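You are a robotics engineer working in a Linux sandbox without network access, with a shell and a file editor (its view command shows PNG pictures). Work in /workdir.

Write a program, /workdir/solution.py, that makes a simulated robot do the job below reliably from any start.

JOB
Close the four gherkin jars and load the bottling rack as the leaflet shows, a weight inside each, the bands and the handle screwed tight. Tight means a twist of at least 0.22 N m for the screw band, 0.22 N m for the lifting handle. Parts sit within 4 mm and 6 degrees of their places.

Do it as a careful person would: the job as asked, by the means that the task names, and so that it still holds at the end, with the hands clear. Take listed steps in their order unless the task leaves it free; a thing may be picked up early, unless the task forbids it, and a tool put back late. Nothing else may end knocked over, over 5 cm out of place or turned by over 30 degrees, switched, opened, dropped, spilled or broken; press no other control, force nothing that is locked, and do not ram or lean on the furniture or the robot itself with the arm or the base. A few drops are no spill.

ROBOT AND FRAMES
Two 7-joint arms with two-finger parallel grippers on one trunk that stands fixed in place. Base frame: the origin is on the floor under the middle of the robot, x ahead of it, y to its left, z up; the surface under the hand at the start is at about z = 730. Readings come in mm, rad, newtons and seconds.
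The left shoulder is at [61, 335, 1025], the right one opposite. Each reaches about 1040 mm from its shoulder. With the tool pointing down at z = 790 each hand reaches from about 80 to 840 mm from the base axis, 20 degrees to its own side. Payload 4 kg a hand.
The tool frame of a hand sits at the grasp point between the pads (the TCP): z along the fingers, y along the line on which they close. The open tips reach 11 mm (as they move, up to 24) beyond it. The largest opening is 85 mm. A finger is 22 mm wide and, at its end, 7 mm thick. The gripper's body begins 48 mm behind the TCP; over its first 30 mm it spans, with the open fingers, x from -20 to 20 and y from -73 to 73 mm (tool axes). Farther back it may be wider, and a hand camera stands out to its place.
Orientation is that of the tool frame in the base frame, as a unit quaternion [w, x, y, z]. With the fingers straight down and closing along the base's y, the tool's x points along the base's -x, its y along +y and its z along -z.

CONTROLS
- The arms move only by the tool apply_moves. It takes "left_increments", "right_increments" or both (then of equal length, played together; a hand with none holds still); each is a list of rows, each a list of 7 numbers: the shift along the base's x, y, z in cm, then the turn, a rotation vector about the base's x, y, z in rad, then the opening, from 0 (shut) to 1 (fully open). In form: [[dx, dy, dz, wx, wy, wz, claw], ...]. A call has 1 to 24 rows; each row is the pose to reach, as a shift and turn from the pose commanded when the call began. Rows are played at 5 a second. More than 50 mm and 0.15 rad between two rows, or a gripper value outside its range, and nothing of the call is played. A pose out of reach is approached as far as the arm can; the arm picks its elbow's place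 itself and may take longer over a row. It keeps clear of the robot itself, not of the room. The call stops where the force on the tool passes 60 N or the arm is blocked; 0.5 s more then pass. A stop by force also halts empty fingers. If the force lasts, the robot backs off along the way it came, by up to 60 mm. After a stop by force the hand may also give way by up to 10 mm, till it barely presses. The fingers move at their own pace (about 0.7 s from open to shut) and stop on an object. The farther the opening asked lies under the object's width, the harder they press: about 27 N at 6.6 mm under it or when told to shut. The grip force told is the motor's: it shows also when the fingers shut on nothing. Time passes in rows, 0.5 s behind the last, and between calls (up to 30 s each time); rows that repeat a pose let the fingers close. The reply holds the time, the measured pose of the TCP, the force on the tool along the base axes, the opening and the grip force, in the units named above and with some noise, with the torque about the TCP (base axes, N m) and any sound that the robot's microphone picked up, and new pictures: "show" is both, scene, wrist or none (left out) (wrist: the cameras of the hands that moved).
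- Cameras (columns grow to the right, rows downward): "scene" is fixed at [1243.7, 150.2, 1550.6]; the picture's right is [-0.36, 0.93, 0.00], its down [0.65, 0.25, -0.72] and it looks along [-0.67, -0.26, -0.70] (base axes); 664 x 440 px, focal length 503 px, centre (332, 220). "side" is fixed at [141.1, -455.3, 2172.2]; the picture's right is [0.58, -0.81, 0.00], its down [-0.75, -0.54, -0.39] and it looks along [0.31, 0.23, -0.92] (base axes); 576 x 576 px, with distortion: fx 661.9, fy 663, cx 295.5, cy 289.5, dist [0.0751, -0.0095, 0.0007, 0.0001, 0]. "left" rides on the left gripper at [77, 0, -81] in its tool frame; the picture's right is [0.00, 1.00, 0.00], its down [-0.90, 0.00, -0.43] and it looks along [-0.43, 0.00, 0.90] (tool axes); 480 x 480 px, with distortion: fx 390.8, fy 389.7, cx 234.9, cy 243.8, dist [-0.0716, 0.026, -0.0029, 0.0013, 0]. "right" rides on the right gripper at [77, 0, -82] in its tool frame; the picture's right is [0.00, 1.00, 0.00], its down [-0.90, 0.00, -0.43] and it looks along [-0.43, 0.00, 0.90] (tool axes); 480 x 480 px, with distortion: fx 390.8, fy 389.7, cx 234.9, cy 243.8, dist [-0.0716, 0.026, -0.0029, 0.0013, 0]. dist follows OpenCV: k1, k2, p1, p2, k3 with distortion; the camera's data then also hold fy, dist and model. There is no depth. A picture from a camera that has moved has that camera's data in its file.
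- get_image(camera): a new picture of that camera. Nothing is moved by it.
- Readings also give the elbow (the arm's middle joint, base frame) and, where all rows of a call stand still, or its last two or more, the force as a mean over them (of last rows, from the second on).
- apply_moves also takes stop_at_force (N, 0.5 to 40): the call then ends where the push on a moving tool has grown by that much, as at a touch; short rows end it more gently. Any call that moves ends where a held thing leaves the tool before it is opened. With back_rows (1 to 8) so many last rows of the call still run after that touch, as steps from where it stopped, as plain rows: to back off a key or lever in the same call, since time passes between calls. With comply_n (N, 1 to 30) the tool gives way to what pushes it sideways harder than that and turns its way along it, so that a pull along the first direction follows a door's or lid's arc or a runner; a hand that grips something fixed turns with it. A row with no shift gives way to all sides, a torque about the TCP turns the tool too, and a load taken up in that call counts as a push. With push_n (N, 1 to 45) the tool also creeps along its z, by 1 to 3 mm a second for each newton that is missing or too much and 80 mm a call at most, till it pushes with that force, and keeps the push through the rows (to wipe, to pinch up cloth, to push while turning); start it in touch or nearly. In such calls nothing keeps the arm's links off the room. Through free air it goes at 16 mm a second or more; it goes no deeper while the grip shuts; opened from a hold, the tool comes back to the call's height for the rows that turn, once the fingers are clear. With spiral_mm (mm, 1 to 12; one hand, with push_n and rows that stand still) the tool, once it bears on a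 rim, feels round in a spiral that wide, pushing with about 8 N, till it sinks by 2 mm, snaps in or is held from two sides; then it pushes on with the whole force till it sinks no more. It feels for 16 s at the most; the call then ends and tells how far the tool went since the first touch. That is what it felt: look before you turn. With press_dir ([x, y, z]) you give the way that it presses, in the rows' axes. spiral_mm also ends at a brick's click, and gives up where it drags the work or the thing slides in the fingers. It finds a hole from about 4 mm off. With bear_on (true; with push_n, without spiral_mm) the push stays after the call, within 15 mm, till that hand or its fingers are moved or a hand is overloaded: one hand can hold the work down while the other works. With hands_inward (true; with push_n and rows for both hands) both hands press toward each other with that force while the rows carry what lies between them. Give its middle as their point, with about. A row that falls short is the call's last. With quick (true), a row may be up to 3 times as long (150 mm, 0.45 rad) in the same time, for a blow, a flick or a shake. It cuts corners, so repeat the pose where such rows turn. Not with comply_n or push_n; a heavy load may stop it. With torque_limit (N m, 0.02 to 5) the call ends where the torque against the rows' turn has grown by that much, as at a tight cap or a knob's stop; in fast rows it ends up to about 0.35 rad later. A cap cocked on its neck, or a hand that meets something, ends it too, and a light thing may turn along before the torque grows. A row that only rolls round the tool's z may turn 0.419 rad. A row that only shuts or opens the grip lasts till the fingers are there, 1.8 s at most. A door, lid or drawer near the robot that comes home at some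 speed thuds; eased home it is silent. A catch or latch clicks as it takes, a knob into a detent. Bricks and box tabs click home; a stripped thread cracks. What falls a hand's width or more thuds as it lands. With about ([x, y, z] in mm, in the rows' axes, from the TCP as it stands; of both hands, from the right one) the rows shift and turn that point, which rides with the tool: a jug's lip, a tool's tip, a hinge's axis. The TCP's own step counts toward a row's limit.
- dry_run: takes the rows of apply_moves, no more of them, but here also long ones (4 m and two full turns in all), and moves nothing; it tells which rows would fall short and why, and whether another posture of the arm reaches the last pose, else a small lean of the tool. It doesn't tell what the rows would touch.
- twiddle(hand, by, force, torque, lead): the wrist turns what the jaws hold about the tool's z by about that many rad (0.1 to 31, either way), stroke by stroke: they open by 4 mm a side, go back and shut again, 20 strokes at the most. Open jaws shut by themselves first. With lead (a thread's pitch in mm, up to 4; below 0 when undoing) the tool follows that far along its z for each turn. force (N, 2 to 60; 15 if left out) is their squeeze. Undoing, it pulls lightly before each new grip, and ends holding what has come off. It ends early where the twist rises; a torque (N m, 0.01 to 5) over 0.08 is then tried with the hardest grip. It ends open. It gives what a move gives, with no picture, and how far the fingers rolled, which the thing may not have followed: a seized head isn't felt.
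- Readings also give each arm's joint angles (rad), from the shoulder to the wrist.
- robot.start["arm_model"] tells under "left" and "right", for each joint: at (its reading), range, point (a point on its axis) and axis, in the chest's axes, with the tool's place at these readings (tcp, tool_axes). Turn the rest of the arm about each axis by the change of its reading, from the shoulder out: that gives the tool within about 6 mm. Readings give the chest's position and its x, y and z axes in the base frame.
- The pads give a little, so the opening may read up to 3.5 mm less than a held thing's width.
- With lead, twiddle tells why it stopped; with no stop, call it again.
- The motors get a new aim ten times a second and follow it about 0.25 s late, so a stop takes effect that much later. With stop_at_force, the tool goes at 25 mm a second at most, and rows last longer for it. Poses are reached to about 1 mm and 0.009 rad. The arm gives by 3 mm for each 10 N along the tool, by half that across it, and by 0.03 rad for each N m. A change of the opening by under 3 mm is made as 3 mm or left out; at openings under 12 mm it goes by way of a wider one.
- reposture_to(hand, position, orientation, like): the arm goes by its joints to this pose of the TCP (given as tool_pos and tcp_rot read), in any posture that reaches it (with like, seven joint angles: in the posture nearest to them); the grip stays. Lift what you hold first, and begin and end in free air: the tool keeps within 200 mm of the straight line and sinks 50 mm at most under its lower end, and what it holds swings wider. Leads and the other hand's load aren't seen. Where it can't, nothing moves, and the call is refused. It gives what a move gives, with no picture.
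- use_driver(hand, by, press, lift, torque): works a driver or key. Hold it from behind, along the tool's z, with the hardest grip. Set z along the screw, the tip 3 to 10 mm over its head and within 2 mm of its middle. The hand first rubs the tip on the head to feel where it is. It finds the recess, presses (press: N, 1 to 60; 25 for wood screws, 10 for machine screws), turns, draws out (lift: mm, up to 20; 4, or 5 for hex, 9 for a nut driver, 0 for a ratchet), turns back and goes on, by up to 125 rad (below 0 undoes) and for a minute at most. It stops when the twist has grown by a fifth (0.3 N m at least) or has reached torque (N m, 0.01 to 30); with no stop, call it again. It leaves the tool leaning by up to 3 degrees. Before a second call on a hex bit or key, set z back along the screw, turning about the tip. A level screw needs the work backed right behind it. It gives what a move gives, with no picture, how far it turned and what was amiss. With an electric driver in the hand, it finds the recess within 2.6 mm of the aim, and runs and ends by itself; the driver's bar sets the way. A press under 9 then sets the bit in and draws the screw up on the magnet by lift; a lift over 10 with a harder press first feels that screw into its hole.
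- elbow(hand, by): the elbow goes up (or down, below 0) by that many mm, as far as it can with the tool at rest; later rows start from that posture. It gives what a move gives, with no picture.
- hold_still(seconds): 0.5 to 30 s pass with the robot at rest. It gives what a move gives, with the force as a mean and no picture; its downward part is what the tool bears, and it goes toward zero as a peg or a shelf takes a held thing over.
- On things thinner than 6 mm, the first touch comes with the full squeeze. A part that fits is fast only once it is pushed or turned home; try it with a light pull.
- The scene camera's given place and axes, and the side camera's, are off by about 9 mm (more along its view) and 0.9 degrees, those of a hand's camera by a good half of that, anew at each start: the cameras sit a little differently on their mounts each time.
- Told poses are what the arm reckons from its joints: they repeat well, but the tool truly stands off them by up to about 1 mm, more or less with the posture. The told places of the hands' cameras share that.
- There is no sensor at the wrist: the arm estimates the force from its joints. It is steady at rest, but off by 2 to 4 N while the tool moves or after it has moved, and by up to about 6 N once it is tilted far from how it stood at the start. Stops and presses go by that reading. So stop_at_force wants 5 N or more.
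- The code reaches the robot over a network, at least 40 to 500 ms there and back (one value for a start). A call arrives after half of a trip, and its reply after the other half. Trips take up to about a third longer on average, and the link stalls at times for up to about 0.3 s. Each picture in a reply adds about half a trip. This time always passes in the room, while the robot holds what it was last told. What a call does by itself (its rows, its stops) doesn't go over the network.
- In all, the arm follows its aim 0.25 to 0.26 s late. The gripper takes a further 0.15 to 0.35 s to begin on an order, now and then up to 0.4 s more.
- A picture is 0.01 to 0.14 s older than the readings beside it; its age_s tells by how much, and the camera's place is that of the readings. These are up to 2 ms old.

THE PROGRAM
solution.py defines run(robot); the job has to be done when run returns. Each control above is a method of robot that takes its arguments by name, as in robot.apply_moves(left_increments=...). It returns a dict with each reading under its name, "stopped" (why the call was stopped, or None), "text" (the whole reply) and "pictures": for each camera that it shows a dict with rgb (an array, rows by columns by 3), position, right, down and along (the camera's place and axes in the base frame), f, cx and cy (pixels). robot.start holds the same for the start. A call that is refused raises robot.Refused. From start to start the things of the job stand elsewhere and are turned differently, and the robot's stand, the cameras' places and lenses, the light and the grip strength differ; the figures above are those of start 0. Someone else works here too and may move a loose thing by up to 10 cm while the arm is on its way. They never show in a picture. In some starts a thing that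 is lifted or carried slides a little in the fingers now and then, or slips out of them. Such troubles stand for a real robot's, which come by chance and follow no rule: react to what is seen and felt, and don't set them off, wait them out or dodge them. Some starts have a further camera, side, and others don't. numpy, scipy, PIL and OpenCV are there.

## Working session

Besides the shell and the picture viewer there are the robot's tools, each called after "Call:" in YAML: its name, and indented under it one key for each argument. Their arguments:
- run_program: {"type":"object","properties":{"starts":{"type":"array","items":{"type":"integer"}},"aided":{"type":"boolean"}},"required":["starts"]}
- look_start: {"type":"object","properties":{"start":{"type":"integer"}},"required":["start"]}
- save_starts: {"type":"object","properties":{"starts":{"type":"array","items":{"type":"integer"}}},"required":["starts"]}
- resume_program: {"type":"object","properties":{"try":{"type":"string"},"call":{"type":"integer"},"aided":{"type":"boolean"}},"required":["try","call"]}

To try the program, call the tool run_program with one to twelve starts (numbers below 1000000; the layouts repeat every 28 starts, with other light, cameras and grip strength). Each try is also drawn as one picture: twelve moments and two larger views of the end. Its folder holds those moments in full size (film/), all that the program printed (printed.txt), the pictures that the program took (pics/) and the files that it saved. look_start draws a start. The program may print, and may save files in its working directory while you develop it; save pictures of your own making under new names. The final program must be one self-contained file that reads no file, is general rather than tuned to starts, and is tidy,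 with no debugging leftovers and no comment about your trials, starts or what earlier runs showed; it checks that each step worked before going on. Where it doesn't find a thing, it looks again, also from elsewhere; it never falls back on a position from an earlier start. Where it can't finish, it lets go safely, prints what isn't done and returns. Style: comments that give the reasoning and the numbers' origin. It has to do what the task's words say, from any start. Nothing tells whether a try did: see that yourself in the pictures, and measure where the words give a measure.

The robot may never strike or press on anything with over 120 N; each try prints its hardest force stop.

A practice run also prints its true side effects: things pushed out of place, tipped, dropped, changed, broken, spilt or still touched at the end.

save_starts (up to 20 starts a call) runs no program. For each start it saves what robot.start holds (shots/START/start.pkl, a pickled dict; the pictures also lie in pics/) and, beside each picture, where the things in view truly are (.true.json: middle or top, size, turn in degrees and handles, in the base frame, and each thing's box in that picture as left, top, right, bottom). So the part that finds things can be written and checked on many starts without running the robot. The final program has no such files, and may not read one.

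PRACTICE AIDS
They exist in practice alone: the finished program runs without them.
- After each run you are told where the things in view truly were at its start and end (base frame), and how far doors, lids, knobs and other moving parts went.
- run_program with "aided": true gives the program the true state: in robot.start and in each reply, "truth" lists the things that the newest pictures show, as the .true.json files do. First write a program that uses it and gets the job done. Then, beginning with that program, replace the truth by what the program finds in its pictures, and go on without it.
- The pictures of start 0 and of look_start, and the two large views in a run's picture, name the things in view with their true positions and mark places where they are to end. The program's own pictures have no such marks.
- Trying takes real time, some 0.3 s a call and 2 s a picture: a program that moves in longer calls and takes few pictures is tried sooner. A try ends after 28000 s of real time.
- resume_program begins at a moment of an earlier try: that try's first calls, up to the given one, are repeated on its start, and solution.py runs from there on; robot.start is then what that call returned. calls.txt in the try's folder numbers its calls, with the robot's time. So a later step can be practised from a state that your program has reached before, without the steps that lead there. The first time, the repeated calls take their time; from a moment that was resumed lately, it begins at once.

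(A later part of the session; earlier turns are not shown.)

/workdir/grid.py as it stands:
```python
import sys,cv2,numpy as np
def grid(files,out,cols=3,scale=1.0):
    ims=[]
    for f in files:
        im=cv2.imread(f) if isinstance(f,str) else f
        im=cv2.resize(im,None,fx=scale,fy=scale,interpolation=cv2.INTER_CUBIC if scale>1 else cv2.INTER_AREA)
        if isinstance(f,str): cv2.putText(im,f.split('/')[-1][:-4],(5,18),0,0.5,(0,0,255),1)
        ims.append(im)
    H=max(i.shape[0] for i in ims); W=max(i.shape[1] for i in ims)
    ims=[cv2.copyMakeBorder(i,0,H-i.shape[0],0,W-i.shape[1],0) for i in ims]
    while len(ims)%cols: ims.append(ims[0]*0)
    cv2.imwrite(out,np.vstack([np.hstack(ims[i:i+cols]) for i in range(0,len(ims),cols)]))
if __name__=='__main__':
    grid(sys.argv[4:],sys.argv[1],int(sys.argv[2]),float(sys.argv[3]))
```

```bash
cd /workdir; cat src/d_calibrate.py src/d_fit.py src/d_map.py src/e_arm.py
```

```text
def table_pattern(view, corner, size):
    """The table's fine pattern as seen from straight above, a pixel a mm, and where it is seen."""
    grid = np.mgrid[:size, :size][::-1].transpose(1, 2, 0) + corner
    pixels = view.project(np.dstack([grid, np.full((size, size), TABLE)]))
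    seen = sample(cv2.erode(view.colours["table"], np.ones((9, 9)), borderValue=0), pixels)
    shade = cv2.GaussianBlur(np.log(view.rgb[..., 0] + view.rgb[..., 1] + 5), (0, 0), 0.8)
    shade = sample(shade, pixels) * seen
    fine, broad = (cv2.GaussianBlur(shade, (0, 0), s) / (cv2.GaussianBlur(seen, (0, 0), s) + 1e-4) for s in (1, 6))
    return (fine - broad) * seen, seen


def match_patches(first, second, reach, half=22):
    """Places in the first pattern, and the places within reach where the second shows the same."""
    shared = cv2.blur(first[1] * second[1], (2 * half + 1, 2 * half + 1)) > 0.9
    wide, found = half + reach, []
    for row, col in itertools.product(range(wide, len(shared) - wide, 30), repeat=2):
        if not shared[row, col]:
            continue
        fit = cv2.matchTemplate(second[0][row - wide:row + wide + 1, col - wide:col + wide + 1],
                                first[0][row - half:row + half + 1, col - half:col + half + 1], cv2.TM_CCOEFF_NORMED)
        _, best, _, (u, v) = cv2.minMaxLoc(fit)
        if best > 0.7 and 0 < min(u, v) and max(u, v) < 2 * reach:
            # The top of a parabola through the neighbours gives the fraction of a pixel.
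            du, dv = ((b - a) / (2 * (2 * best - a - b) + 1e-9) for a, _, b in (fit[v, u - 1:u + 2], fit[v - 1:v + 2, u]))
            found.append([col, row, col + u - reach + du, row + v - reach + dv])
    return np.array(found).reshape(-1, 4)


def calibrate(views):
    """The mount with which all of a hand camera's pictures put the table's pattern in the same place.

    Also returns how far the pictures still disagree, in mm.
    """
    size, mount = 720, np.zeros(6)
    corner = np.mean([view.hit(view.centre, TABLE)[0, :2] for view in views], 0) - size / 2

    def on_table(places):
        return np.c_[places + corner, np.full(len(places), TABLE)]

    def misses(trial):
        for view in views:
            view.remount(trial)
        # The last term holds the mount faintly to the told one.
        return np.concatenate([(a.hit(p, TABLE) - b.hit(q, TABLE))[:, :2].ravel() for a, b, p, q in pairs]
                              + [0.02 * trial])

    for reach in (28, 4):
        pairs = []
        for view in views:
            view.remount(mount)
        patterns = [table_pattern(view, corner, size) for view in views]
        for (a, first), (b, second) in itertools.combinations(zip(views, patterns), 2):
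            found = match_patches(first, second, reach)
            if len(found):
                pairs.append((a, b, a.project(on_table(found[:, :2])), b.project(on_table(found[:, 2:]))))
        if len(pairs) < 4:
            return mount, np.inf
        mount = optimize.least_squares(misses, mount, loss="soft_l1", f_scale=0.4).x
    return mount, float(np.median(np.abs(misses(mount))))


# ---------------------------------------------------------------- fitting shapes to pictures

def visible_edges(shape, view, blockers):
    """The shape's edge points that the picture shows, and the directions across the edges there."""
    points, ways = [], []
    for prism, pose in shape:
        own_points, own_ways = prism.edges(pose.inverse()(view.eye))
        points.append(pose(own_points))
        ways.append(own_ways @ pose.R.T)
    points, ways = np.vstack(points), np.vstack(ways)
    shown = sample(view.open, view.project(points)[None])[0] == 1
    shown[shown] = ~hidden(points[shown], view.eye, [*shape, *blockers])
    points, ways = points[shown], ways[shown]
    along = view.project(points + ways) - view.project(points)
    return points, along[:, ::-1] * (1, -1) / (np.linalg.norm(along, axis=1, keepdims=True) + 1e-9)


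def motion(frame, change):
    """A shift along the frame's axes (mm) with a turn about them (degrees)."""
    return frame @ Pose(change[:3], Rotation.from_rotvec(np.radians(change[3:])).as_matrix()) @ frame.inverse()


def best_change(shape, views, frame, trials, blockers, grain):
    """The one of the trial motions that brings most of the shape's edges onto edges in the pictures.

    Each edge point gets a profile of edge strength across it, in steps of half a
    pixel; a small motion only shifts the point along its profile. The profiles are
    widened to the trials' spacing, `grain`. Also returns the mean edge strength.
    """
    totals, count = np.zeros(len(trials)), 0
    for view in views:
        points, across = visible_edges(shape, view, blockers)
        if len(points) == 0:
            continue
        pixels = view.project(points)
        rates = np.stack([((view.project(motion(frame, way)(points)) - pixels) * across).sum(1)
                          for way in np.eye(6)])
        shifts = np.rint(2 * trials @ rates).astype(int)
        span = np.abs(shifts).max() + 1
        profiles = view.edge_strength(pixels[:, None] + across[:, None] * np.arange(-span, span + 1)[:, None] / 2, across)
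        profiles = ndimage.maximum_filter1d(profiles, 1 + 2 * int(np.abs(grain @ np.abs(rates)).mean() / 2))
        totals += profiles[np.arange(len(points)), shifts + span].sum(1)
        count += len(points)
    # A few edge points alone prove nothing, so the mean is taken over 20 at least.
    return trials[np.argmax(totals)], totals.max() / max(count, 20)


def fit(shape, views, frame, reach, blockers=()):
    """The motion that lays the shape on the pictures' edges, and how well it then fits (0 to 1).

    `reach` limits the search: three shifts and three turns in the frame's axes.
    """
    reach, total = np.array(reach, float), Pose()
    side = {1: 21, 2: 21, 3: 13}.get(np.count_nonzero(reach), 7)
    while True:
        trials = np.array(list(itertools.product(*(np.linspace(-r, r, side) if r else [0] for r in reach))))
        grain = reach * 2 / (side - 1)
        change, strength = best_change(placed(shape, total), views, total @ frame, trials, blockers, grain)
        total = motion(total @ frame, change) @ total
        if grain.max() < 0.2:
            return total, strength
        reach = np.minimum(1.5 * grain, reach / 2)


def settle(thing, views, shift, swing, blockers=()):
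    """Fits a thing that stands level, within that many mm and degrees. Returns how well it fits."""
    change, strength = fit(thing.shape, views, Pose(thing.pose.p),
                           (shift, shift, 0, 0, 0, swing if thing.kind.period else 0), blockers)
    thing.pose = change @ thing.pose
    return strength


def search(kind, foot, views, shift, blockers):
    """The best fitting thing of that kind near the foot, however it is turned, and how well it fits."""
    # A fit can turn the outermost edge by about 14 mm, so the trials begin twice that far apart.
    swing = 14 / kind.radius
    trials = [Thing(kind, Pose(foot, turn(2, yaw))) for yaw in np.arange(0, kind.period + 1e-6, 2 * swing)]
    strengths = [settle(thing, views, shift, np.degrees(swing), blockers) for thing in trials]
    return trials[np.argmax(strengths)], max(strengths)


# ---------------------------------------------------------------- finding things

CELL = 2.0
CORNER = np.array([200.0, -820.0])      # the map covers all that either arm can reach, and a margin
CELLS = np.dstack(np.mgrid[:460, :820]) * CELL + CORNER


def ring_mean(image, inner, outer):
    """The mean over a ring around each cell."""
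    steps = np.arange(-int(outer / CELL), int(outer / CELL) + 1) * CELL
    radii = np.hypot(*np.meshgrid(steps, steps))
    kernel = ((inner <= radii) & (radii <= outer)).astype(np.float32)
    return cv2.filter2D(image, -1, kernel / kernel.sum(), borderType=cv2.BORDER_CONSTANT)


def covered(thing, margin):
    """The cells under a thing or within the margin of it."""
    return np.any([np.hypot(CELLS[..., 0] - x, CELLS[..., 1] - y) < radius + margin for x, y, radius, _ in thing.bulk], 0)


class Survey:
    """Several pictures laid onto one map of the table."""

    def __init__(self, views):
        self.views = views
        self.bare, self.seen = (np.max(layer, 0) for layer in self.lay("table", 0))

    def lay(self, colour, height):
        """For each picture, where it shows the colour at that height, and where it shows anything."""
        grid = np.dstack([CELLS, np.full(CELLS.shape[:2], TABLE + height)]).astype(np.float32)
        pixels = [view.project(grid) for view in self.views]
        return ([sample(view.colours[colour], at) for view, at in zip(self.views, pixels)],
                [sample(view.open, at) for view, at in zip(self.views, pixels)])

    def likeness(self, kind):
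        """High where the pictures agree on the kind's colour, with the table all around it."""
        inner, outer, height = kind.patch
        coloured, seen = (np.sum(layer, 0) for layer in self.lay(kind.colour, height))
        inside = ring_mean(coloured, inner, outer) / (ring_mean(seen, inner, outer) + 0.1)
        around = kind.radius + 2, kind.radius + 8
        return inside * ring_mean(self.bare, *around) / np.maximum(ring_mean(self.seen, *around), 0.85)

    def examine(self, kind, xy, others):
        """Fits a thing of that kind near xy in the nearest pictures."""
        middle = np.r_[xy, TABLE + kind.patch[2]]
        views = [view for view in self.views if sample(view.open, view.project([[middle]]))[0, 0] == 1]
        views = sorted(views, key=lambda view: np.linalg.norm(view.eye - middle))[:3]
        blockers = shape_of(other for other in others if apart(other.pose.p, xy) < 200)
        return search(kind, np.r_[xy, TABLE], views, 14, blockers)

    def candidates(self, kind, count, others):
        """The likeliest places of the kind apart from the others, each with its score."""
        likeness = self.likeness(kind)
        for other in others:
            likeness[covered(other, 8)] = 0
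        for _ in range(count):
            cell = np.unravel_index(np.argmax(likeness), likeness.shape)
            if likeness[cell] < 0.3:
                return
            thing, strength = self.examine(kind, CELLS[cell], others)
            yield likeness[cell] * strength, thing
            likeness[np.linalg.norm(CELLS - CELLS[cell], axis=2) < 1.6 * kind.radius] = 0

    def find(self, kinds, count, others):
        """Up to that many things of these kinds, the surest first."""
        found = [entry for kind in kinds for entry in self.candidates(kind, count + 4, others)]
        found.sort(key=lambda entry: -entry[0])
        note("find", kinds[0].name, [round(float(score), 2) for score, _ in found])
        # Colour times edges comes to 0.4 or more for a true part, and to about 0.2 for its likes.
        return [thing for score, thing in found[:count] if score > 0.3]

    def ground(self, things):
        """Each cell's distance from where the table's free top ends, and the walls as thin cylinders.

        Whatever is neither table nor a part counts as a wall (the leaflet's easel is one),
        except for the floor between the robot and the table.
        """
        labels, _ = ndimage.label(ndimage.binary_opening(self.bare > 0.5, iterations=2))
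        top = labels == 1 + np.argmax(np.bincount(labels.ravel())[1:])
        # The near edge is straight, so a wide median rids it of notches and of bluish patches on the floor.
        beside = top.any(0)
        edge = np.zeros(len(beside))
        edge[beside] = ndimage.median_filter(top.argmax(0)[beside], 301)
        inward = (np.arange(len(top))[:, None] - edge) * CELL
        for thing in things:
            top |= covered(thing, 2)
        free = ~ndimage.binary_opening(~top, iterations=9, border_value=1) & (inward > 0) & beside
        faces = CELLS[~free & ((inward > 30) | ~beside) & ndimage.binary_dilation(free)]
        faces = np.unique(np.round(faces / 8) * 8, axis=0)
        return ndimage.distance_transform_edt(free) * CELL, np.c_[faces, np.tile([0, np.inf], (len(faces), 1))]


# ---------------------------------------------------------------- arms

DOWN = np.diag([-1.0, 1.0, -1.0])
UPPER_ARM, FOREARM, WRIST = 421.0, 314.0, 309.5     # from arm_model; WRIST ends at the grasp point
STRETCH = 720.0     # shoulder to wrist, a little short of the straight arm
STEEP = 1.3         # the upper arm's slope; near upright, the shoulder's joints spin against each other
BEND = 1.85         # of the wrist, which has 2.04 rad
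ROLL = 2.1          # used to either side of the middle; the joint has 3.05 rad


class Hitch(Exception):
    """A step didn't go as planned. It can be tried again after a new look at the table."""


def tool_pose(aim):
    """The pose of an aim: x, y, z, the turn about the vertical, and the fingers' lean toward the camera."""
    (sin_turn, sin_lean), (cos_turn, cos_lean) = np.sin(aim[3:]), np.cos(aim[3:])
    return Pose(aim[:3], np.array([[cos_turn * cos_lean, -sin_turn, cos_turn * sin_lean],
                                   [sin_turn * cos_lean, cos_turn, sin_turn * sin_lean],
                                   [-sin_lean, 0, cos_lean]]) @ DOWN)


def turn_between(start, end):
    return Rotation.from_matrix(end.R @ start.R.T).as_rotvec()


def raised(aim, by):
    return aim + np.array([0, 0, by, 0, 0])


def line(start, end, step=45.0, swing=0.14):
    """Aims from start (left out) to end, within the limits of a row."""
    change = np.subtract(end, start)
    count = max(np.linalg.norm(change[:3]) / step, np.linalg.norm(change[3:]) / swing, 1)
    return np.linspace(start, end, int(np.ceil(count - 1e-6)) + 1)[1:]


def through(corners):
    """Aims from the first corner (left out) through all the others."""
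    return np.vstack([line(a, b) for a, b in zip(corners, corners[1:])])


class Arm:
    def __init__(self, robot, side):
        self.robot, self.side = robot, side
        self.sign = 1 if side == "left" else -1
        self.shoulder = np.array([61.0, 335.0 * self.sign, 1025.0])
        self.mount, self.cast = np.zeros(6), None
        self.load = self.grip = self.held = None    # the thing in the fingers, and its pose in the tool's frame
        self.read(robot.start)
        self.claw = min(self.width, 85.0)
        # The last joint tells on which side of its range the tool's turn lies.
        self.aim = np.zeros(5)
        self.aim[3] = self.mid_roll(self.tool.p) - self.sign * self.joints[6]
        self.adopt_reading()

    def read(self, reply):
        w, x, y, z = reply[self.side + "_tcp_rot"]
        self.tool = Pose(reply[self.side + "_tool_pos"], Rotation.from_quat([x, y, z, w]).as_matrix())
        self.width = float(reply[self.side + "_grip_width"])
        self.twist = float(reply[self.side + "_torque"][2])
        self.joints = reply[self.side + "_joint angles"]
        self.picture = reply.get("pictures", {}).get(self.side)

    def adopt_reading(self):
        """Takes the measured pose as the commanded one, so that later rows count from where the tool is."""
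        yaw = self.aim[3] + wrap(self.tool.yaw - self.aim[3])
        fingers = self.tool.R[:, 2]
        self.aim = np.r_[self.tool.p, yaw, np.arctan2(-fingers[:2] @ unit(yaw), -fingers[2])]
        self.command = self.tool

    def mid_roll(self, xy):
        """The turn at which the wrist is in the middle of its range: the camera on the far side."""
        return bearing(np.subtract(xy[:2], self.shoulder[:2])) + self.sign * np.pi

    def nearest_roll(self, xy, yaw, period=2 * np.pi):
        """Of the turns that equal yaw up to the period, the one nearest to the middle of the range."""
        return self.mid_roll(xy) + wrap(yaw - self.mid_roll(xy), period)

    def slopes(self, wrist):
        """Of upper arm and forearm with the elbow up, by the law of cosines; the wrist counts from the shoulder."""
        span = np.linalg.norm(wrist)
        return [np.arcsin(wrist[2] / span) + sign * np.arccos((own ** 2 + span ** 2 - other ** 2) / (2 * own * span))
                for sign, own, other in ((1, UPPER_ARM, FOREARM), (-1, FOREARM, UPPER_ARM))]

    def reaches(self, aim, slack=0.0, overbend=True):
        """With `overbend`, the wrist may go through its straight position."""
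        tool = tool_pose(aim)
        wrist, fingers = tool([0, 0, -WRIST]) - self.shoulder, tool.R[:, 2]
        if (not 320 - 3 * slack < np.linalg.norm(wrist) < STRETCH + slack
                or abs(aim[3] - self.mid_roll(aim)) > ROLL + slack / 20):
            return False
        upper, fore = self.slopes(wrist)
        along, under = (np.r_[np.cos(slope) * unit(bearing(wrist)), np.sin(slope)] for slope in (fore, fore - QUARTER))
        return upper < STEEP + slack / 200 and fingers @ along > np.cos(BEND) and (overbend or fingers @ under > 0.1)

    @property
    def flipped(self):
        """Whether the wrist has wound itself over, which moves the tool's range of turn by half a turn."""
        return abs(self.joints[4]) > 1.8 or self.joints[5] < -0.7

    def unflip(self, aim):
        """Goes to an aim in front of the shoulder in the plain posture: elbow up, and no twist in the arm."""
        x, y, z, w = Rotation.from_matrix(tool_pose(aim).R).as_quat().tolist()
        self.read(self.robot.reposture_to(hand=self.side, position=aim[:3].tolist(), orientation=[w, x, y, z],
                                          like=[0, 0.35, 0, 1.5, 0, 1.3, 0]))
        self.aim = aim
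        self.adopt_reading()

    def raise_elbow(self):
        """The elbow drifts sideways over many moves; left so, it would run the shoulder into its stop."""
        if abs(self.joints[2]) > 0.5:
            self.read(self.robot.elbow(hand=self.side, by=200))
            note("elbow", self.side, self.joints[2], (self.tool.p - self.aim[:3]).round(1))

    def send(self, poses, **options):
        rows = [[*((pose.p - self.command.p) / 10).tolist(), *turn_between(self.command, pose).tolist(),
                 float(self.claw / 85)] for pose in poses]
        reply = self.robot.apply_moves(**{self.side + "_increments": rows}, **options)
        self.read(reply)
        self.command = poses[-1]
        return reply

    def play(self, path, rest=0, show=False, **limits):
        """Goes through the aims and rests some rows at the last. Returns whether it was stopped."""
        # After a move that fell short, the tool may lean sideways, which no aim describes.
        askew = turn_between(self.command, tool_pose(self.aim))
        if np.linalg.norm(askew) > 0.04:
            self.send([Pose(self.command.p, Rotation.from_rotvec(part).as_matrix() @ self.command.R)
                       for part in np.linspace(0 * askew, askew, 12)])
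        path = list(path) + [path[-1]] * rest
        while path:
            aims, path = path[:24], path[24:]
            reply = self.send([tool_pose(aim) for aim in aims], **limits, show="wrist" if show and not path else "none")
            trace(self, reply, aims, limits)
            if reply["stopped"]:
                self.resume(reply, aims)
                return True
            self.aim = np.array(aims[-1], float)
            if "out of reach" in reply["text"]:
                self.adopt_reading()
        return False

    def resume(self, reply, path):
        """After a stop, the command lies on the path as far along as the tool got, or is the measured pose."""
        dense = np.vstack([np.linspace(a, b, 30) for a, b in zip([self.aim] + path, path)])
        off = np.linalg.norm(dense[:, :3] - self.tool.p, axis=1) + 30 * np.abs(wrap(dense[:, 3] - self.tool.yaw))
        self.aim = dense[np.argmin(off)]
        self.command = tool_pose(self.aim)
        if "row's line" not in reply["text"]:
            self.adopt_reading()

    def go(self, aim, step=45.0, swing=0.14, **options):
        return self.play(line(self.aim, aim, step, swing), **options)

    def set_claw(self, opening):
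        self.claw = opening
        self.play([self.aim], rest=1)

    def view(self):
        """The picture that came with the last reply, or else a new one."""
        picture = self.picture or self.robot.get_image(camera=self.side)["pictures"][self.side]
        view = View(picture, self.tool, self.width, self.mount)
        keep(self, picture)
        return view
```

```bash
cd /workdir; cat src/f_plan.py src/g_scene.py src/z_dev.py
```

```text
# ---------------------------------------------------------------- keeping clear
# Obstacles are upright cylinders on the table, in rows of x, y, radius and top.

def box_points(spans, gap=14.0):
    return np.array(list(itertools.product(*(np.linspace(a, b, int((b - a) // gap) + 2) for a, b in spans))))


def cylinder_points(x, y, radius, heights):
    angles = np.linspace(0, 2 * np.pi, int(radius / 2) + 6, endpoint=False)
    return np.array([[x + radius * np.cos(a), y + radius * np.sin(a), z] for a in angles for z in heights])


# The palm, the camera, the box opposite it, the module behind both, the gripper's body and the wrist.
HAND = np.vstack([box_points(spans) for spans in (((-20, 20), (-44, 44), (-47, -46)),
                                                  ((65, 101), (-14, 14), (-113, -80)),
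                                                  ((-54, -28), (-22, 22), (-120, -80)),
                                                  ((40, 84), (-45, 45), (-160, -138)))]
                 + [cylinder_points(0, 0, 38, range(-150, -50, 23)), cylinder_points(0, 0, 50, range(-350, -150, 38))])


def hand_points(opening, width=None):
    """Points on the hand, in the tool's frame, with the fingers open and also shut to a width."""
    finger = np.vstack([box_points(box) for gap in {opening, width or opening} for box in finger_boxes(gap)])
    return np.vstack([HAND, finger, finger * (1, -1, 1)])


def load_points(kind, held):
    return held(np.vstack([cylinder_points(x, y, radius, (0, top / 2, top)) for x, y, radius, top in kind.bulk]
                          + [np.zeros((1, 3))]))


def gaps(points, obstacles, within):
    """For each point and each obstacle near them: the level gap, and the point's height over its top."""
    spread = obstacles[:, 2:3] + within
    near = obstacles[((points[:, :2].min(0) - spread < obstacles[:, :2])
                      & (obstacles[:, :2] < points[:, :2].max(0) + spread)).all(1)]
    return (np.hypot(points[:, :1] - near[:, 0], points[:, 1:2] - near[:, 1]) - near[:, 2],
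            points[:, 2:] - near[:, 3])


def clearance(aim, points, obstacles, ample=14.0):
    """How far the points stay from the obstacles at this aim, and so on the way straight down to it."""
    return np.maximum(*gaps(tool_pose(aim)(points), obstacles, ample)).min(initial=ample)


def passing_height(aim, points, obstacles, floor, margin=18.0):
    """The tool's least height at which the points stay over the floor and the margin off the obstacles."""
    points = tool_pose(aim)(points)
    level, over = gaps(points, obstacles, margin)
    return aim[2] + max(floor - points[:, 2].min(), margin - over[level < margin].min(initial=np.inf))


def cheapest_track(cells, costs, start, end):
    """The way over a grid of cells with the least sum of cost times length, rounded off at its corners."""
    numbers = np.arange(costs.size).reshape(costs.shape)
    pairs = ((numbers[1:], numbers[:-1]), (numbers[:, 1:], numbers[:, :-1]),
             (numbers[1:, 1:], numbers[:-1, :-1]), (numbers[1:, :-1], numbers[:-1, 1:]))
    here, there = (np.concatenate([side.ravel() for side in sides]) for sides in zip(*pairs))
    cells, costs = cells.reshape(-1, 2), costs.ravel()
    weights = (costs[here] + costs[there]) * np.linalg.norm(cells[here] - cells[there], axis=1)
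    first, last = (np.argmin(np.linalg.norm(cells - aim[:2], axis=1)) for aim in (start, end))
    _, onward = dijkstra(sparse.csr_matrix((weights, (here, there)), shape=(len(costs),) * 2),
                         directed=False, indices=last, return_predecessors=True)
    track = [first]
    while track[-1] != last:
        track.append(onward[track[-1]])
    return np.vstack([start[:2], ndimage.gaussian_filter1d(cells[track], 1.2, axis=0, mode="nearest")[1:-1], end[:2]])


def course(start, end, track, turning, leaning):
    """Aims along the track, of no height yet. The hand turns and leans between the given shares of the way."""
    along = np.r_[0, np.cumsum(np.linalg.norm(np.diff(track, axis=0), axis=1) + 1e-6)]
    shares = np.linspace(0, 1, int(along[-1] // 30 + np.abs(end - start)[3:].max() // 0.5) + 2)
    corners = np.c_[np.transpose([np.interp(shares * along[-1], along, values) for values in track.T]), 0 * shares,
                    np.interp(shares, turning, (start[3], end[3])), np.interp(shares, leaning, (start[4], end[4]))]
    return through([corners[0], *corners])


def lay_path(arm, start, end, path, points, obstacles, floor):
    """Lifts a course over the obstacles, no higher than need be; None if that can't be done."""
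    walls = np.isinf(obstacles[:, 3])
    least = min(4, *(clearance(aim, points, obstacles[walls]) for aim in (start, end)))
    if any(clearance(aim, points, obstacles[walls]) < least - 0.1 for aim in path):
        return None
    # The arm lags and cuts corners, so each height holds for a row before and after as well.
    heights = ndimage.maximum_filter1d([passing_height(aim, points, obstacles[~walls], floor) for aim in path], 3)
    heights[[0, -1]] = np.maximum(heights[[0, -1]], (start[2], end[2]))
    order = np.arange(len(path))
    path[:, 2] = (heights - 32 * np.abs(order - order[:, None])).max(1)
    return through([start, *path, end]) if all(arm.reaches(aim, slack=14) for aim in path[2:]) else None


# ---------------------------------------------------------------- taking and setting down

@dataclass(eq=False)
class Grasp:
    arm: Arm
    thing: Thing
    grip: Grip
    yaw: float
    lean: float
    merit: float = 0.0

    @property
    def aim(self):
        """Puts the pads' lowest corner the grip's depth under the pinched line, and that line amid the pads."""
        sin, cos = np.sin(self.lean), np.cos(self.lean)
        inset = min(11, self.grip.depth / (2 * sin + 1e-9))
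        pinch = [inset - 11, 0, tip_reach(self.grip.width) - (self.grip.depth - inset * sin) / cos]
        aim = np.array([0, 0, 0, self.yaw, self.lean])
        aim[:3] = self.thing.pose([self.grip.ahead, 0, self.grip.height]) - tool_pose(aim)(pinch)
        return aim

    @property
    def look(self):
        """Straight above the aim, with the fingertips 45 mm over the thing: there it fills the picture's middle."""
        return raised(self.aim, self.thing.kind.height - self.grip.tips + 45)

    @property
    def held(self):
        return tool_pose(self.aim).inverse() @ self.thing.pose


def aim_to_hold(held, foot, yaw):
    """The aim, with this turn, that holds a thing upright with its foot at that point."""
    up = held.R[:, 2]
    aim = np.array([0, 0, 0, yaw, np.arctan2(up[0], -up[2])])
    aim[:3] = foot - tool_pose(aim)(held.p)
    return aim


# ---------------------------------------------------------------- what is known of the table

# Where the left camera looks from (the right one mirrors it): x, y, z, roll and lean. The high
# pictures cover the table; the low ones, rolled against each other, pin the camera's mount down.
HIGH_VIEWS = [(530, 300, 1050, 0.0, 0.0), (470, 110, 1060, -1.6, 0.3), (730, 110, 1070, 0.3, 0.6),
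              (720, 400, 1070, 0.3, 0.6), (610, 430, 1090, 1.3, 0.6), (480, 400, 1070, 1.7, 0.445)]
LOW_VIEWS = [(510, 310, 905, 1.5, 0.0), (520, 290, 905, 0.0, 0.2), (520, 260, 905, -1.5, 0.2)]
PARKED = (510, 450, 970, 0.0, 0.0)
CLEAR = (500, 280, 1030, 0.0, 0.0)      # with the 200 mm of free air around it that a change of posture needs
LEANS = np.radians([0, 12, 24, 35, 45, 53, 60, 66])


def mirrored(arm, x, y, z, roll, lean):
    return np.array([x, arm.sign * y, z, arm.mid_roll((x, arm.sign * y)) + arm.sign * roll, lean])


class Scene:
    """The rack, the things in it and the loose things, and what the arms can do among them."""

    def __init__(self, arms):
        self.arms = arms
        self.rack, self.loose = None, []
        self.loaded = {}            # by kind and place in the rack
        self.doubted = None         # the seat and place that a part is bound for, until it is seen there
        self.turned = 0.0           # how far that part has been screwed on
        self.room = self.walls = None
        self.dice, self.setbacks = np.random.default_rng(0), 0

    @property
    def assembly(self):
        return [self.rack, *self.loaded.values()]

    def move_assembly(self, change):
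        for thing in self.assembly:
            thing.pose = change @ thing.pose

    def count_in(self, thing, place):
        self.loaded[thing.kind, place], self.doubted, self.turned = thing, None, 0.0

    def open_places(self, seat):
        return [place for place in seat.places if (seat.kind, place) not in self.loaded]

    def open_seats(self):
        return [seat for seat in SEATS if self.open_places(seat)]

    def take_stock(self, views):
        """Finds the rack and the loose things anew. Returns whether none is missing."""
        survey = Survey(views)
        racks = survey.find([RACK], 1, [])
        if not racks:
            raise Hitch("the rack isn't seen")
        self.rack = self.rack or racks[0]
        # The rack looks the same after a quarter turn; its load goes with the least turn.
        yaw = self.rack.pose.yaw + wrap(racks[0].pose.yaw - self.rack.pose.yaw, QUARTER)
        self.move_assembly(Pose.level(racks[0].pose.p, yaw) @ self.rack.pose.inverse())
        self.loose, complete = [], True
        # Plain colours come first: the holes of bands and the shadows of jars are as dark as the handle.
        for seat in sorted(SEATS, key=lambda seat: [BAND, LID, WEIGHT, JAR, RING, HANDLE].index(seat.kind)):
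            count = len(self.open_places(seat))
            kinds = [LYING_HANDLE, HANDLE] if seat.kind is HANDLE else [seat.kind]
            found = survey.find(kinds, count, [self.rack, *self.loose]) if count else []
            self.loose += found
            if self.doubted and self.doubted[0] is seat:
                count -= 1
                if len(found) > count:
                    self.doubted, self.turned = None, 0.0
            complete &= len(found) >= count
        self.room, self.walls = survey.ground([self.rack, *self.loose])
        return complete

    def others(self, thing):
        return [other for other in self.assembly + self.loose if other is not thing]

    def obstacles(self, arm, without=None):
        """All that the arm has to keep off, with the other hand at its parking place."""
        parked = [PARKED[0], -arm.sign * PARKED[1], 105, np.inf]
        return np.vstack([self.walls, parked, *(thing.bulk for thing in self.others(without))])

    def route(self, arm, start, end, points, load, floor):
        """Aims that lead up, across and down to the end; None if there is no way.

        What slips out close over the open table comes to no harm. So a load goes round
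        things rather than over them, and keeps away from the table's edge.
        """
        obstacles = self.obstacles(arm, load)
        cells, room = CELLS[::8, ::8], self.room[::8, ::8]
        rise = np.zeros(room.shape)
        for x, y, radius, top in obstacles[obstacles[:, 2] > 0]:
            gap, over = np.hypot(cells[..., 0] - x, cells[..., 1] - y) - radius, min(top, TABLE + 600) + 18 - floor
            # The fingers' links spread 65 mm to each side, 35 mm over the tips.
            rise = np.max([rise, over * (gap < (load.kind.radius if load else 0) + 30), (over - 35) * (gap < 95)], 0)
        span = np.linalg.norm(cells - arm.shoulder[:2], axis=2)
        strain = np.maximum(span - 660, 0) + np.maximum(360 - span, 0)
        costs = 1 + (rise / 30) ** 2 + (strain / 20) ** 2 + (np.maximum(90 + rise / 2 - room, 0) / 20) ** 2
        # Close to a wall or at full stretch, the hand may have to turn early, late or on a detour into the open.
        middle = (start[:2] + end[:2]) / 2
        detour = middle + 120 * unit(bearing((520, 200 * arm.sign) - middle))
        tracks = cheapest_track(cells, costs, start, end), [start[:2], end[:2]], [start[:2], detour, end[:2]]
        shares = (0, 1), (0, 0.4), (0.6, 1), (0.4, 0.6)
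        for track, leaning, turning in itertools.product(tracks, shares[:3 if abs(end[4] - start[4]) > 0.1 else 1], shares):
            path = lay_path(arm, start, end, course(start, end, np.array(track), turning, leaning), points, obstacles, floor)
            if path is not None:
                return path
        return None

    def grasps(self, thing, grip, lean, turns=None, instead_of=None):
        """The ways in which either hand can take the thing at this lean without touching another."""
        points = hand_points(grip.opening, grip.width)
        for arm in self.arms:
            obstacles = self.obstacles(arm, instead_of or thing)
            for turn_by in turns or grip.flats or np.radians(np.arange(0, 360, 12)):
                grasp = Grasp(arm, thing, grip, arm.nearest_roll(thing.pose.p, thing.pose.yaw + turn_by), lean)
                if not (arm.reaches(grasp.aim) and arm.reaches(grasp.look)):
                    continue
                room = clearance(grasp.aim, points, obstacles)
                if room > 4:
                    # Room counts most, then little turning and a short way. After a setback
                    # chance has a say too, so that the same try isn't simply made again.
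                    grasp.merit = (room - 2 * abs(grasp.yaw - arm.mid_roll(thing.pose.p))
                                   - apart(thing.pose.p, arm.shoulder) / 100 + self.dice.uniform(0, 3 * self.setbacks))
                    yield grasp

    def can_take(self, moved, thing, arms=None):
        """Whether one of the arms could take the thing from straight above if it stood like `moved`."""
        return any(grasp.arm in (arms or self.arms) for grasp in self.grasps(moved, moved.kind.grip, 0, instead_of=thing))

    def places_for(self, arm, seat):
        """The seat's open places over which this hand can stand upright, a finger's length above the rim."""
        points = {place: self.rack.pose([*place, seat.entry + 60]) for place in self.open_places(seat)}
        return [place for place, point in points.items() if arm.reaches(np.r_[point, arm.mid_roll(point), 0])]

    def free_spot(self, arm, start, thing, kind, held, opening, accept):
        """The aim that sets a held thing down close by, with room around it, where `accept` agrees."""
        cells, room = CELLS[::10, ::10].reshape(-1, 2), self.room[::10, ::10].ravel() + 5
        obstacles = self.obstacles(arm, thing)
        for x, y, radius, _ in obstacles[np.isfinite(obstacles[:, 3])]:
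            room = np.minimum(room, np.hypot(cells[:, 0] - x, cells[:, 1] - y) - radius)
        room = room - kind.radius
        cost = np.linalg.norm(cells - start[:2], axis=1) + 8 * np.maximum(45 - room, 0)
        span = np.min([np.linalg.norm(cells - each.shoulder[:2], axis=1) for each in self.arms], 0)
        usable = np.flatnonzero((room > 20) & (span < 670))
        hand = hand_points(opening)
        for cell in cells[usable[np.argsort(cost[usable])]]:
            for turn_by in sorted(np.radians(np.arange(-180, 180, 30)), key=abs):
                aim = aim_to_hold(held, np.r_[cell, TABLE], arm.nearest_roll(cell, start[3] + turn_by))
                if (arm.reaches(aim, slack=-10) and clearance(aim, hand, obstacles) > 10
                        and accept(Thing(kind, tool_pose(aim) @ held))
                        and self.route(arm, start, raised(aim, 15), np.vstack([hand, load_points(kind, held)]),
                                       thing, TABLE + 15) is not None):
                    return aim
        return None

    def plan_shift(self, things, accept):
        """A grasp on one of the things, leaning no more than need be, and the aim that sets it down."""
        for lean in LEANS:
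            grasps = []
            for thing in things:
                grasps += [grasp for grip in thing.kind.grips for grasp in self.grasps(thing, grip, lean)]
            for grasp in sorted(grasps, key=lambda grasp: -grasp.merit)[:2]:
                thing = grasp.thing
                aim = self.free_spot(grasp.arm, grasp.aim, thing, thing.kind, grasp.held, grasp.grip.opening,
                                     lambda moved: accept(moved, thing))
                if aim is not None:
                    return grasp, aim
        return None

    def in_lane(self, thing, goal, margin):
        """Whether the thing is within the margin of the ground that the rack sweeps on its way to the goal."""
        corners = self.rack.pose([[x, y, 0] for x in (-90, 90) for y in (-90, 90)])[:, :2]
        lane = cv2.convexHull(np.vstack([corners, corners + goal - self.rack.pose.p[:2]]).astype(np.float32))
        return -cv2.pointPolygonTest(lane, tuple(map(float, thing.pose.p[:2])), True) < thing.kind.radius + margin

    def span_to(self, xy):
        return max(apart(xy, arm.shoulder) for arm in self.arms)

    def place_for_rack(self):
        """A place where both hands can work on it from above, with the fewest things in the way."""
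        half = 90 * np.abs(unit(self.rack.pose.yaw)).sum()
        cells = CELLS[::5, ::5][self.room[::5, ::5] > half + 12]
        cells = [cell for cell in cells if self.span_to(cell) < 612] or sorted(cells, key=self.span_to)[:1]
        return min(cells, key=lambda cell: apart(cell, self.rack.pose.p)
                   + 120 * sum(self.in_lane(thing, cell, 12) for thing in self.loose))


import pickle as _pickle, time as _time
_S = {"n": 0, "t": 0.0, "t0": _time.time(), "k": 0}
def note(*a):
    with open("notes.txt", "a") as f:
        print(_S["n"], f"{_S['t']:.0f}", *a, file=f)
def trace(arm, reply, path, limits):
    _S["n"] += 1; _S["t"] = reply["time_s"]
    s = arm.side
    with open("trace.txt", "a") as f:
        print(_S["n"], f"{_S['t']:.1f}", s, len(path), "aim", np.round(path[-1], 2).tolist(), "err", (arm.tool.p - path[-1][:3]).round(1).tolist(),
              "rot", round(float(np.degrees(Rotation.from_matrix(arm.tool.R @ tool_pose(path[-1]).R.T).magnitude())), 1), "w", arm.width, "F", reply[s + "_wrist_force"], "T", arm.twist,
              "q", reply[s + "_joint angles"], "elbow", reply[s + "_elbow"], limits or "", "STOP " + str(reply["stopped"])[:110] if reply["stopped"] else "",
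              [l[:120] for l in reply["text"].split("\n") if "sound" in l or "heard" in l or "short" in l], file=f)
def keep(arm, picture):
    with open("views.pkl", "ab") as f:
        _pickle.dump(dict(n=_S["n"], side=arm.side, pic={k: v for k, v in picture.items() if k != "rgb"}, jpg=cv2.imencode(".png", np.asarray(picture["rgb"]))[1].tobytes() if False else None, p=arm.tool.p, R=arm.tool.R, width=arm.width, mount=arm.mount, cast=arm.cast,
                          held=None if arm.load is None else (arm.load.kind.name, arm.held.p, arm.held.R), state=_state()), f)
_JOB = []
def _state():
    if not _JOB or _JOB[0].scene.rack is None: return None
    sc = _JOB[0].scene
    names = {id(v): k for k, v in globals().items() if isinstance(v, Kind)}
    f = lambda t: (names[id(t.kind)], t.pose.p, t.pose.R)
    return dict(assembly=[f(t) for t in sc.assembly], loose=[f(t) for t in sc.loose])
def dump(job):
    _JOB[:] = [job]
    _S["k"] += 1
    _pickle.dump(dict(_state(), room=job.scene.room.astype(np.float16), walls=job.scene.walls), open(f"scene{_S['k']}.pkl", "wb"))
    note("scene", [(t.kind.name, *t.pose.p[:2].round().astype(int).tolist()) for t in [job.scene.rack] + job.scene.loose], "cpu", round(_time.process_time()))
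```

```bash
cd /workdir; cat lab.py | head -120; ls t; cat t/fake.py | head -80
```

```text
"""dev helper: loads src/*.py into one namespace"""
import glob,pickle,json,os,sys,time
import numpy as np, cv2
ns={'__name__':'builtins','note':lambda *a:None,'trace':lambda *a:None,'keep':lambda *a:None,'dump':lambda *a:None}
for f in sorted(glob.glob('/workdir/src/[a-y]_*.py')): exec(compile(open(f).read(),f,'exec'),ns)
globals().update({k:v for k,v in ns.items() if not k.startswith('__')})
import grid
def truth(s):
    th={}
    for f in glob.glob(f'/workdir/shots/{s%28}/pics/*.true.json'):
        for t in json.load(open(f))['things']: th[(t['name'],tuple(t['centre']))]=t
    return list(th.values())
SS=[1,2,3,7,12,14,17,23,25,6,9,13]
def survey_views(s,side,mount=None):
    d=pickle.load(open(f'/workdir/runs/013_start{s}/survey.pkl','rb'))
    return [View(p,Pose(a,R),w,np.zeros(6) if mount is None else mount) for p,a,R,w in d[side]]
mounts=pickle.load(open('/workdir/mounts.pkl','rb'))
def allviews(s):
    vs=[]
    for side in ('left','right'):
        m,c=mounts[(s,side)]
        v=survey_views(s,side,m)
        for x in v: x.sort_colours(c)
        vs+=v
    return vs
NAMES={'rack':'bottling rack','jar':'square gherkin jar','weight':'pickle weight','lid':'glass lid','band':'screw band','ring':'hold-down ring'}
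def gray(a): return cv2.cvtColor((np.clip(a,0,1)*255).astype(np.uint8)[::-1,::-1].copy(),cv2.COLOR_GRAY2BGR)
def drawscene(d,k=0.5):
    im=gray(np.minimum(d['room'].astype(float),40)/80+0.2); im=cv2.resize(im,None,fx=2*k,fy=2*k)
    P=lambda x,y:(int((820-y)*k),int((1120-x)*k))
    for w in d['walls']: cv2.circle(im,P(*w[:2]),1,(0,0,255),-1)
    col=dict(RACK=(255,255,255),JAR=(0,200,0),WEIGHT=(180,220,255),LID=(255,255,0),BAND=(0,200,255),RING=(255,0,255),LYING_HANDLE=(0,0,0),HANDLE=(0,0,0))
    for n,p,R in d['assembly']+d['loose']:
        for b in Thing(ns[n],Pose(p,R)).bulk: cv2.circle(im,P(*b[:2]),int(b[2]*k),col[n],1)
    return im
def loadviews(run):
    out={}; f=open(f'/workdir/runs/{run}/views.pkl','rb')
    while True:
        try: d=pickle.load(f)
        except EOFError: return out
        out[d['n']]=d
def mkthing(e): return Thing(ns[e[0]],Pose(e[1],e[2]))
def getview(run,n,V=None):
    d=(V or loadviews(run))[n]
    fs=sorted(glob.glob(f"/workdir/runs/{run}/pics/*_{d['side']}.json"))
    fs=[f for f in fs if -5<int(os.path.basename(f).split("_")[0])-n<120 and np.allclose(json.load(open(f)).get('position',[0,0,0]),d['pic']['position'],atol=.06)]
    f=min(fs,key=lambda f:abs(int(os.path.basename(f).split('_')[0])-n))
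    v=View(dict(d['pic'],rgb=cv2.imread(f[:-4]+'png')[...,::-1]),Pose(d['p'],d['R']),d['width'],d['mount'])
    if d['cast'] is not None: v.sort_colours(d['cast'])
    v.d=d; return v
def overlay(v,shapes,k=1.5,blockers=(),crop=None):
    im=cv2.resize(np.clip(v.rgb[...,::-1]*(110/np.median(v.rgb))**.6,0,255).astype(np.uint8),None,fx=k,fy=k,interpolation=cv2.INTER_CUBIC)
    for sh,col,bl in shapes:
        if not sh: continue
        for p in v.project(visible_edges(sh,v,bl)[0]): cv2.circle(im,tuple(np.round((p+.5)*k-.5).astype(int).tolist()),1,col,-1)
    return im
def heldshape(v):
    h=v.d['held']; k=[x for x in (RACK,JAR,WEIGHT,LID,BAND,RING,HANDLE) if x.name==h[0]][0]
    return k,placed(k.shape,v.tool@Pose(h[1],h[2]))
def show(run,ns_,k=1.0,cols=3):
    V=loadviews(run); ims=[]
    for n in ns_:
        v=getview(run,n,V); st=v.d['state']; sh=[]
        held=heldshape(v)[1] if v.d['held'] else []
        if st:
            sh.append((shape_of(map(mkthing,st['assembly'])),(0,255,0),held))
            if not held: sh.append((shape_of(map(mkthing,st['loose'])),(255,0,255),[]))
        if held: sh.append((held,(0,0,255),[]))
        im=overlay(v,sh,k); cv2.putText(im,str(n),(5,20),0,.7,(0,0,255),2); ims.append(im)
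    grid.grid(ims,'/tmp/g.png',cols)
cover.py
crop.py
dbg.py
ev_load.py
ev_seat.py
exp.sh
fake.py
mkscenes.py
model.py
q.py
rep.py
routes.py
rz.py
slips.py
sub.py
sv.py
t1.py
t2.py
t3.py
tr.py
tune.py
from lab import *
import time,traceback
class Fake:
    class Refused(Exception): pass
    def __init__(s,k):
        s.start=pickle.load(open(f'/workdir/shots/{k}/start.pkl','rb')); s.st=dict(s.start); s.st['pictures']={}; s.rows=0; s.calls=0; s.w=0
    def elbow(s,**k): return dict(s.st)
    def apply_moves(s,show=None,**kw):
        side='left' if 'left_increments' in kw else 'right'; rows=np.array(kw[side+'_increments']); s.rows+=len(rows); s.calls+=1
        d=np.diff(np.vstack([np.zeros(7),rows]),axis=0)
        assert len(rows)<=24 and np.linalg.norm(d[:,:3],axis=1).max()<=5.0,rows
        Rs=Rotation.from_rotvec(np.vstack([np.zeros(3),rows[:,3:6]])); assert (Rs[1:]*Rs[:-1].inv()).magnitude().max()<=0.15,rows
        r=rows[-1]; w,x,y,z=s.st[side+'_tcp_rot']
        q=(Rotation.from_rotvec(r[3:6])*Rotation.from_quat([x,y,z,w])).as_quat()
        s.st[side+'_tcp_rot']=[q[3],*q[:3]]; s.st[side+'_tool_pos']=np.array(s.st[side+'_tool_pos'])+10*r[:3]
        s.st[side+'_grip_width']=r[6]*85 or s.w
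        return dict(s.st,stopped=None,text='')
ns['settle']=lambda *a,**k:1; ns['fit']=lambda *a,**k:(Pose(),1)
class FV:
    def lightness(s,p): return 1
Arm.view=lambda s:FV()
def test(k,verbose=False,tweak=None):
    rb=Fake(k%28); job=Job(rb); log=[]
    d=pickle.load(open(f'/workdir/scenes/{k}.pkl','rb')); sc=job.scene
    def survey():
        if sc.rack is None:
            for a in job.arms: job.hand_over_to(a); job.park(a)
            mk=lambda e:Thing(ns[e[0]],Pose(e[1],e[2]))
            sc.rack=mk(d['assembly'][0]); sc.loose=[mk(e) for e in d['loose']]; sc.room=d['room'].astype(float); sc.walls=d['walls']
            if tweak: tweak(sc)
        job.stale=False
    job.survey=survey; job.screw=lambda *a:None
    take=job.take
    def mytake(g):
        rb.w=g.grip.width; log.append(f"{g.thing.kind.name[0] if g.thing.kind is not RACK else 'RACK'}{g.arm.side[0].upper()}{np.degrees(g.lean):.0f}"); take(g)
    job.take=mytake
    sd=job.set_down
    def mysd(*a): log[-1]+='*'; sd(*a)
    job.set_down=mysd
    ns['note']=(lambda *a:print(*a)) if verbose else (lambda *a:None)
    t0=time.time(); p0=d['assembly'][0][1]
    try: job.work(); left=sc.open_seats()
    except Exception: traceback.print_exc(); left='err'
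    print(k,'LEFT' if left else 'ok',f'{time.time()-t0:.0f}s rows',rb.rows,'calls',rb.calls,p0[:2].round(),sc.rack.pose.p[:2].round(),' '.join(l for l in log if '*' in l or 'RACK' in l),flush=True)
    return job
if __name__=='__main__':
    for k in sys.argv[1:]: test(int(k))
```

```bash
cd /workdir; for s in 25 100 101 105; do echo == $s; grep -E "tight" runs/020_start$s/notes.txt | cut -c1-150; done; echo == 108; tail -50 runs/020_start108/notes.txt | cut -c1-220
```

```text
== 25
183 583 tight [ 0.   -0.04  0.05  0.61] 43
215 670 tight [0.   0.03 0.05 0.72] 5
249 770 tight [0.   0.02 0.09 0.82] -40
291 889 tight [ 0.   -0.07 -0.1   0.51  0.97] 6
357 1113 tight [0.   0.4  0.74] -19
== 100
194 641 tight [0.   0.56 0.63] -20
227 723 tight [0.   0.07 0.42 0.36 0.18 0.15 0.18 0.49 0.46] 42
261 818 tight [ 0.   -0.02 -0.13  0.41  0.9 ] -43
292 898 tight [0.   0.1  0.06 0.18 0.2  0.46 0.72] 12
358 1116 tight [0.   0.1  0.18 0.62] -17
== 101
207 598 tight [ 0.   -0.01  0.29  0.63] 9
242 683 tight [0.   0.01 0.02 0.01 0.41 0.61] -10
270 758 tight [ 0.   -0.03  0.22  0.78] 33
304 835 not tight [ 0.   -0.11 -0.16 -0.24  0.27  0.43  0.4   0.31  0.25  0.22]
306 837 tight [0.   0.67] -16
371 1041 tight [0.   0.42 0.63] -21
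== 105
182 522 tight [0.   0.03 0.03 0.04 0.53 0.89] 43
220 608 not tight [0.   0.03 0.02 0.23 0.31 0.28 0.33 0.23 0.18 0.2 ]
226 614 tight [ 0.   -0.06 -0.07 -0.04  0.3   0.65] -13
261 706 tight [ 0.   -0.04 -0.01  0.55  0.93] -34
297 796 tight [ 0.   -0.05 -0.02  0.08  0.61] 20
364 997 tight [0.   0.38 0.05 0.57 0.72] -27
== 108
318 869 find handle [0.2, 0.17, 0.16, 0.16, 0.15, 0.13, 0.13, 0.12]
318 869 scene [('rack', 588, -9)] cpu 51
319 884 rack 0.56 [0.57 1.61] 0.5
319 884 inspect handle 0.48
319 884 HITCH the handle isn't seen in its place
336 931 find rack [0.55, 0.19, 0.13, 0.09, 0.07]
336 931 find handle [0.25, 0.16, 0.16, 0.16, 0.14, 0.11, 0.0, 0.0, 0.0]
336 931 scene [('rack', 588, -9)] cpu 61
337 945 rack 0.59 [0.78 1.72] -0.0
337 945 inspect handle 0.52
337 945 elbow right 0.291 [0.2 0.2 0.3]
338 951 look handle right 0.48 [598.2  -8. ] [7.8 6. ] -4.6 lean 0 merit 5.8
340 957 HITCH the fingers didn't get hold of the handle
343 965 elbow left 0.63 [-0.2  0.   0.2]
357 1007 find rack [0.48, 0.16, 0.13, 0.08, 0.05]
357 1007 find handle [0.2, 0.18, 0.18, 0.18, 0.17, 0.17, 0.16, 0.16, 0.14, 0.12]
357 1007 elbow left 0.522 [ 0.1 -0.1  0.3]
364 1037 elbow right 0.304 [-0.4  0.3 -1. ]
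371 1058 find rack [0.5, 0.18, 0.13, 0.08, 0.04]
371 1058 find handle [0.21, 0.17, 0.14, 0.13, 0.12, 0.0]
371 1058 scene [('rack', 588, -10)] cpu 86
371 1058 HITCH no handle is found
374 1075 elbow left 0.599 [-0.1  0.   0.7]
381 1096 elbow right 0.29 [0.3 0.2 0.1]
388 1117 find rack [0.53, 0.17, 0.13, 0.07, 0.07]
388 1117 find handle [0.23, 0.2, 0.19, 0.19, 0.16, 0.15, 0.14, 0.14, 0.1, 0.0]
388 1117 elbow left 0.192 [ 0.1 -0.1  0.6]
395 1149 elbow right 0.316 [-0.1 -0.2  0.6]
402 1170 find rack [0.52, 0.17, 0.14, 0.09, 0.07]
402 1170 find handle [0.22, 0.17, 0.17, 0.15, 0.14, 0.13, 0.11, 0.0, 0.0]
402 1170 scene [('rack', 589, -9)] cpu 111
402 1170 HITCH no handle is found
412 1207 elbow right 0.298 [ 0.   0.1 -0.2]
419 1228 find rack [0.54, 0.18, 0.11, 0.06, 0.05]
419 1228 find handle [0.2, 0.17, 0.14, 0.14, 0.14, 0.13]
419 1228 elbow left 0.635 [-0.3 -0.1 -0.1]
433 1277 find rack [0.52, 0.18, 0.13, 0.06, 0.06]
433 1277 find handle [0.19, 0.14, 0.14, 0.13, 0.13, 0.12]
433 1277 scene [('rack', 589, -9)] cpu 133
433 1277 HITCH no handle is found
436 1293 elbow left 0.361 [-0.1  0.1  0.2]
443 1315 elbow right 0.621 [-0.2 -0.5  0.7]
450 1336 find rack [0.48, 0.16, 0.13, 0.07, 0.05]
450 1336 find handle [0.22, 0.19, 0.16, 0.16, 0.15, 0.15, 0.14, 0.14, 0.12, 0.0]
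450 1336 elbow left 0.307 [-0.1  0.1  0.4]
457 1366 elbow right 0.532 [-0.1 -0.2  0.4]
464 1387 find rack [0.5, 0.18, 0.13, 0.07, 0.04]
464 1387 find handle [0.22, 0.14, 0.14, 0.14, 0.12, 0.0, 0.0]
464 1387 scene [('rack', 588, -9)] cpu 157
464 1387 HITCH no handle is found
```

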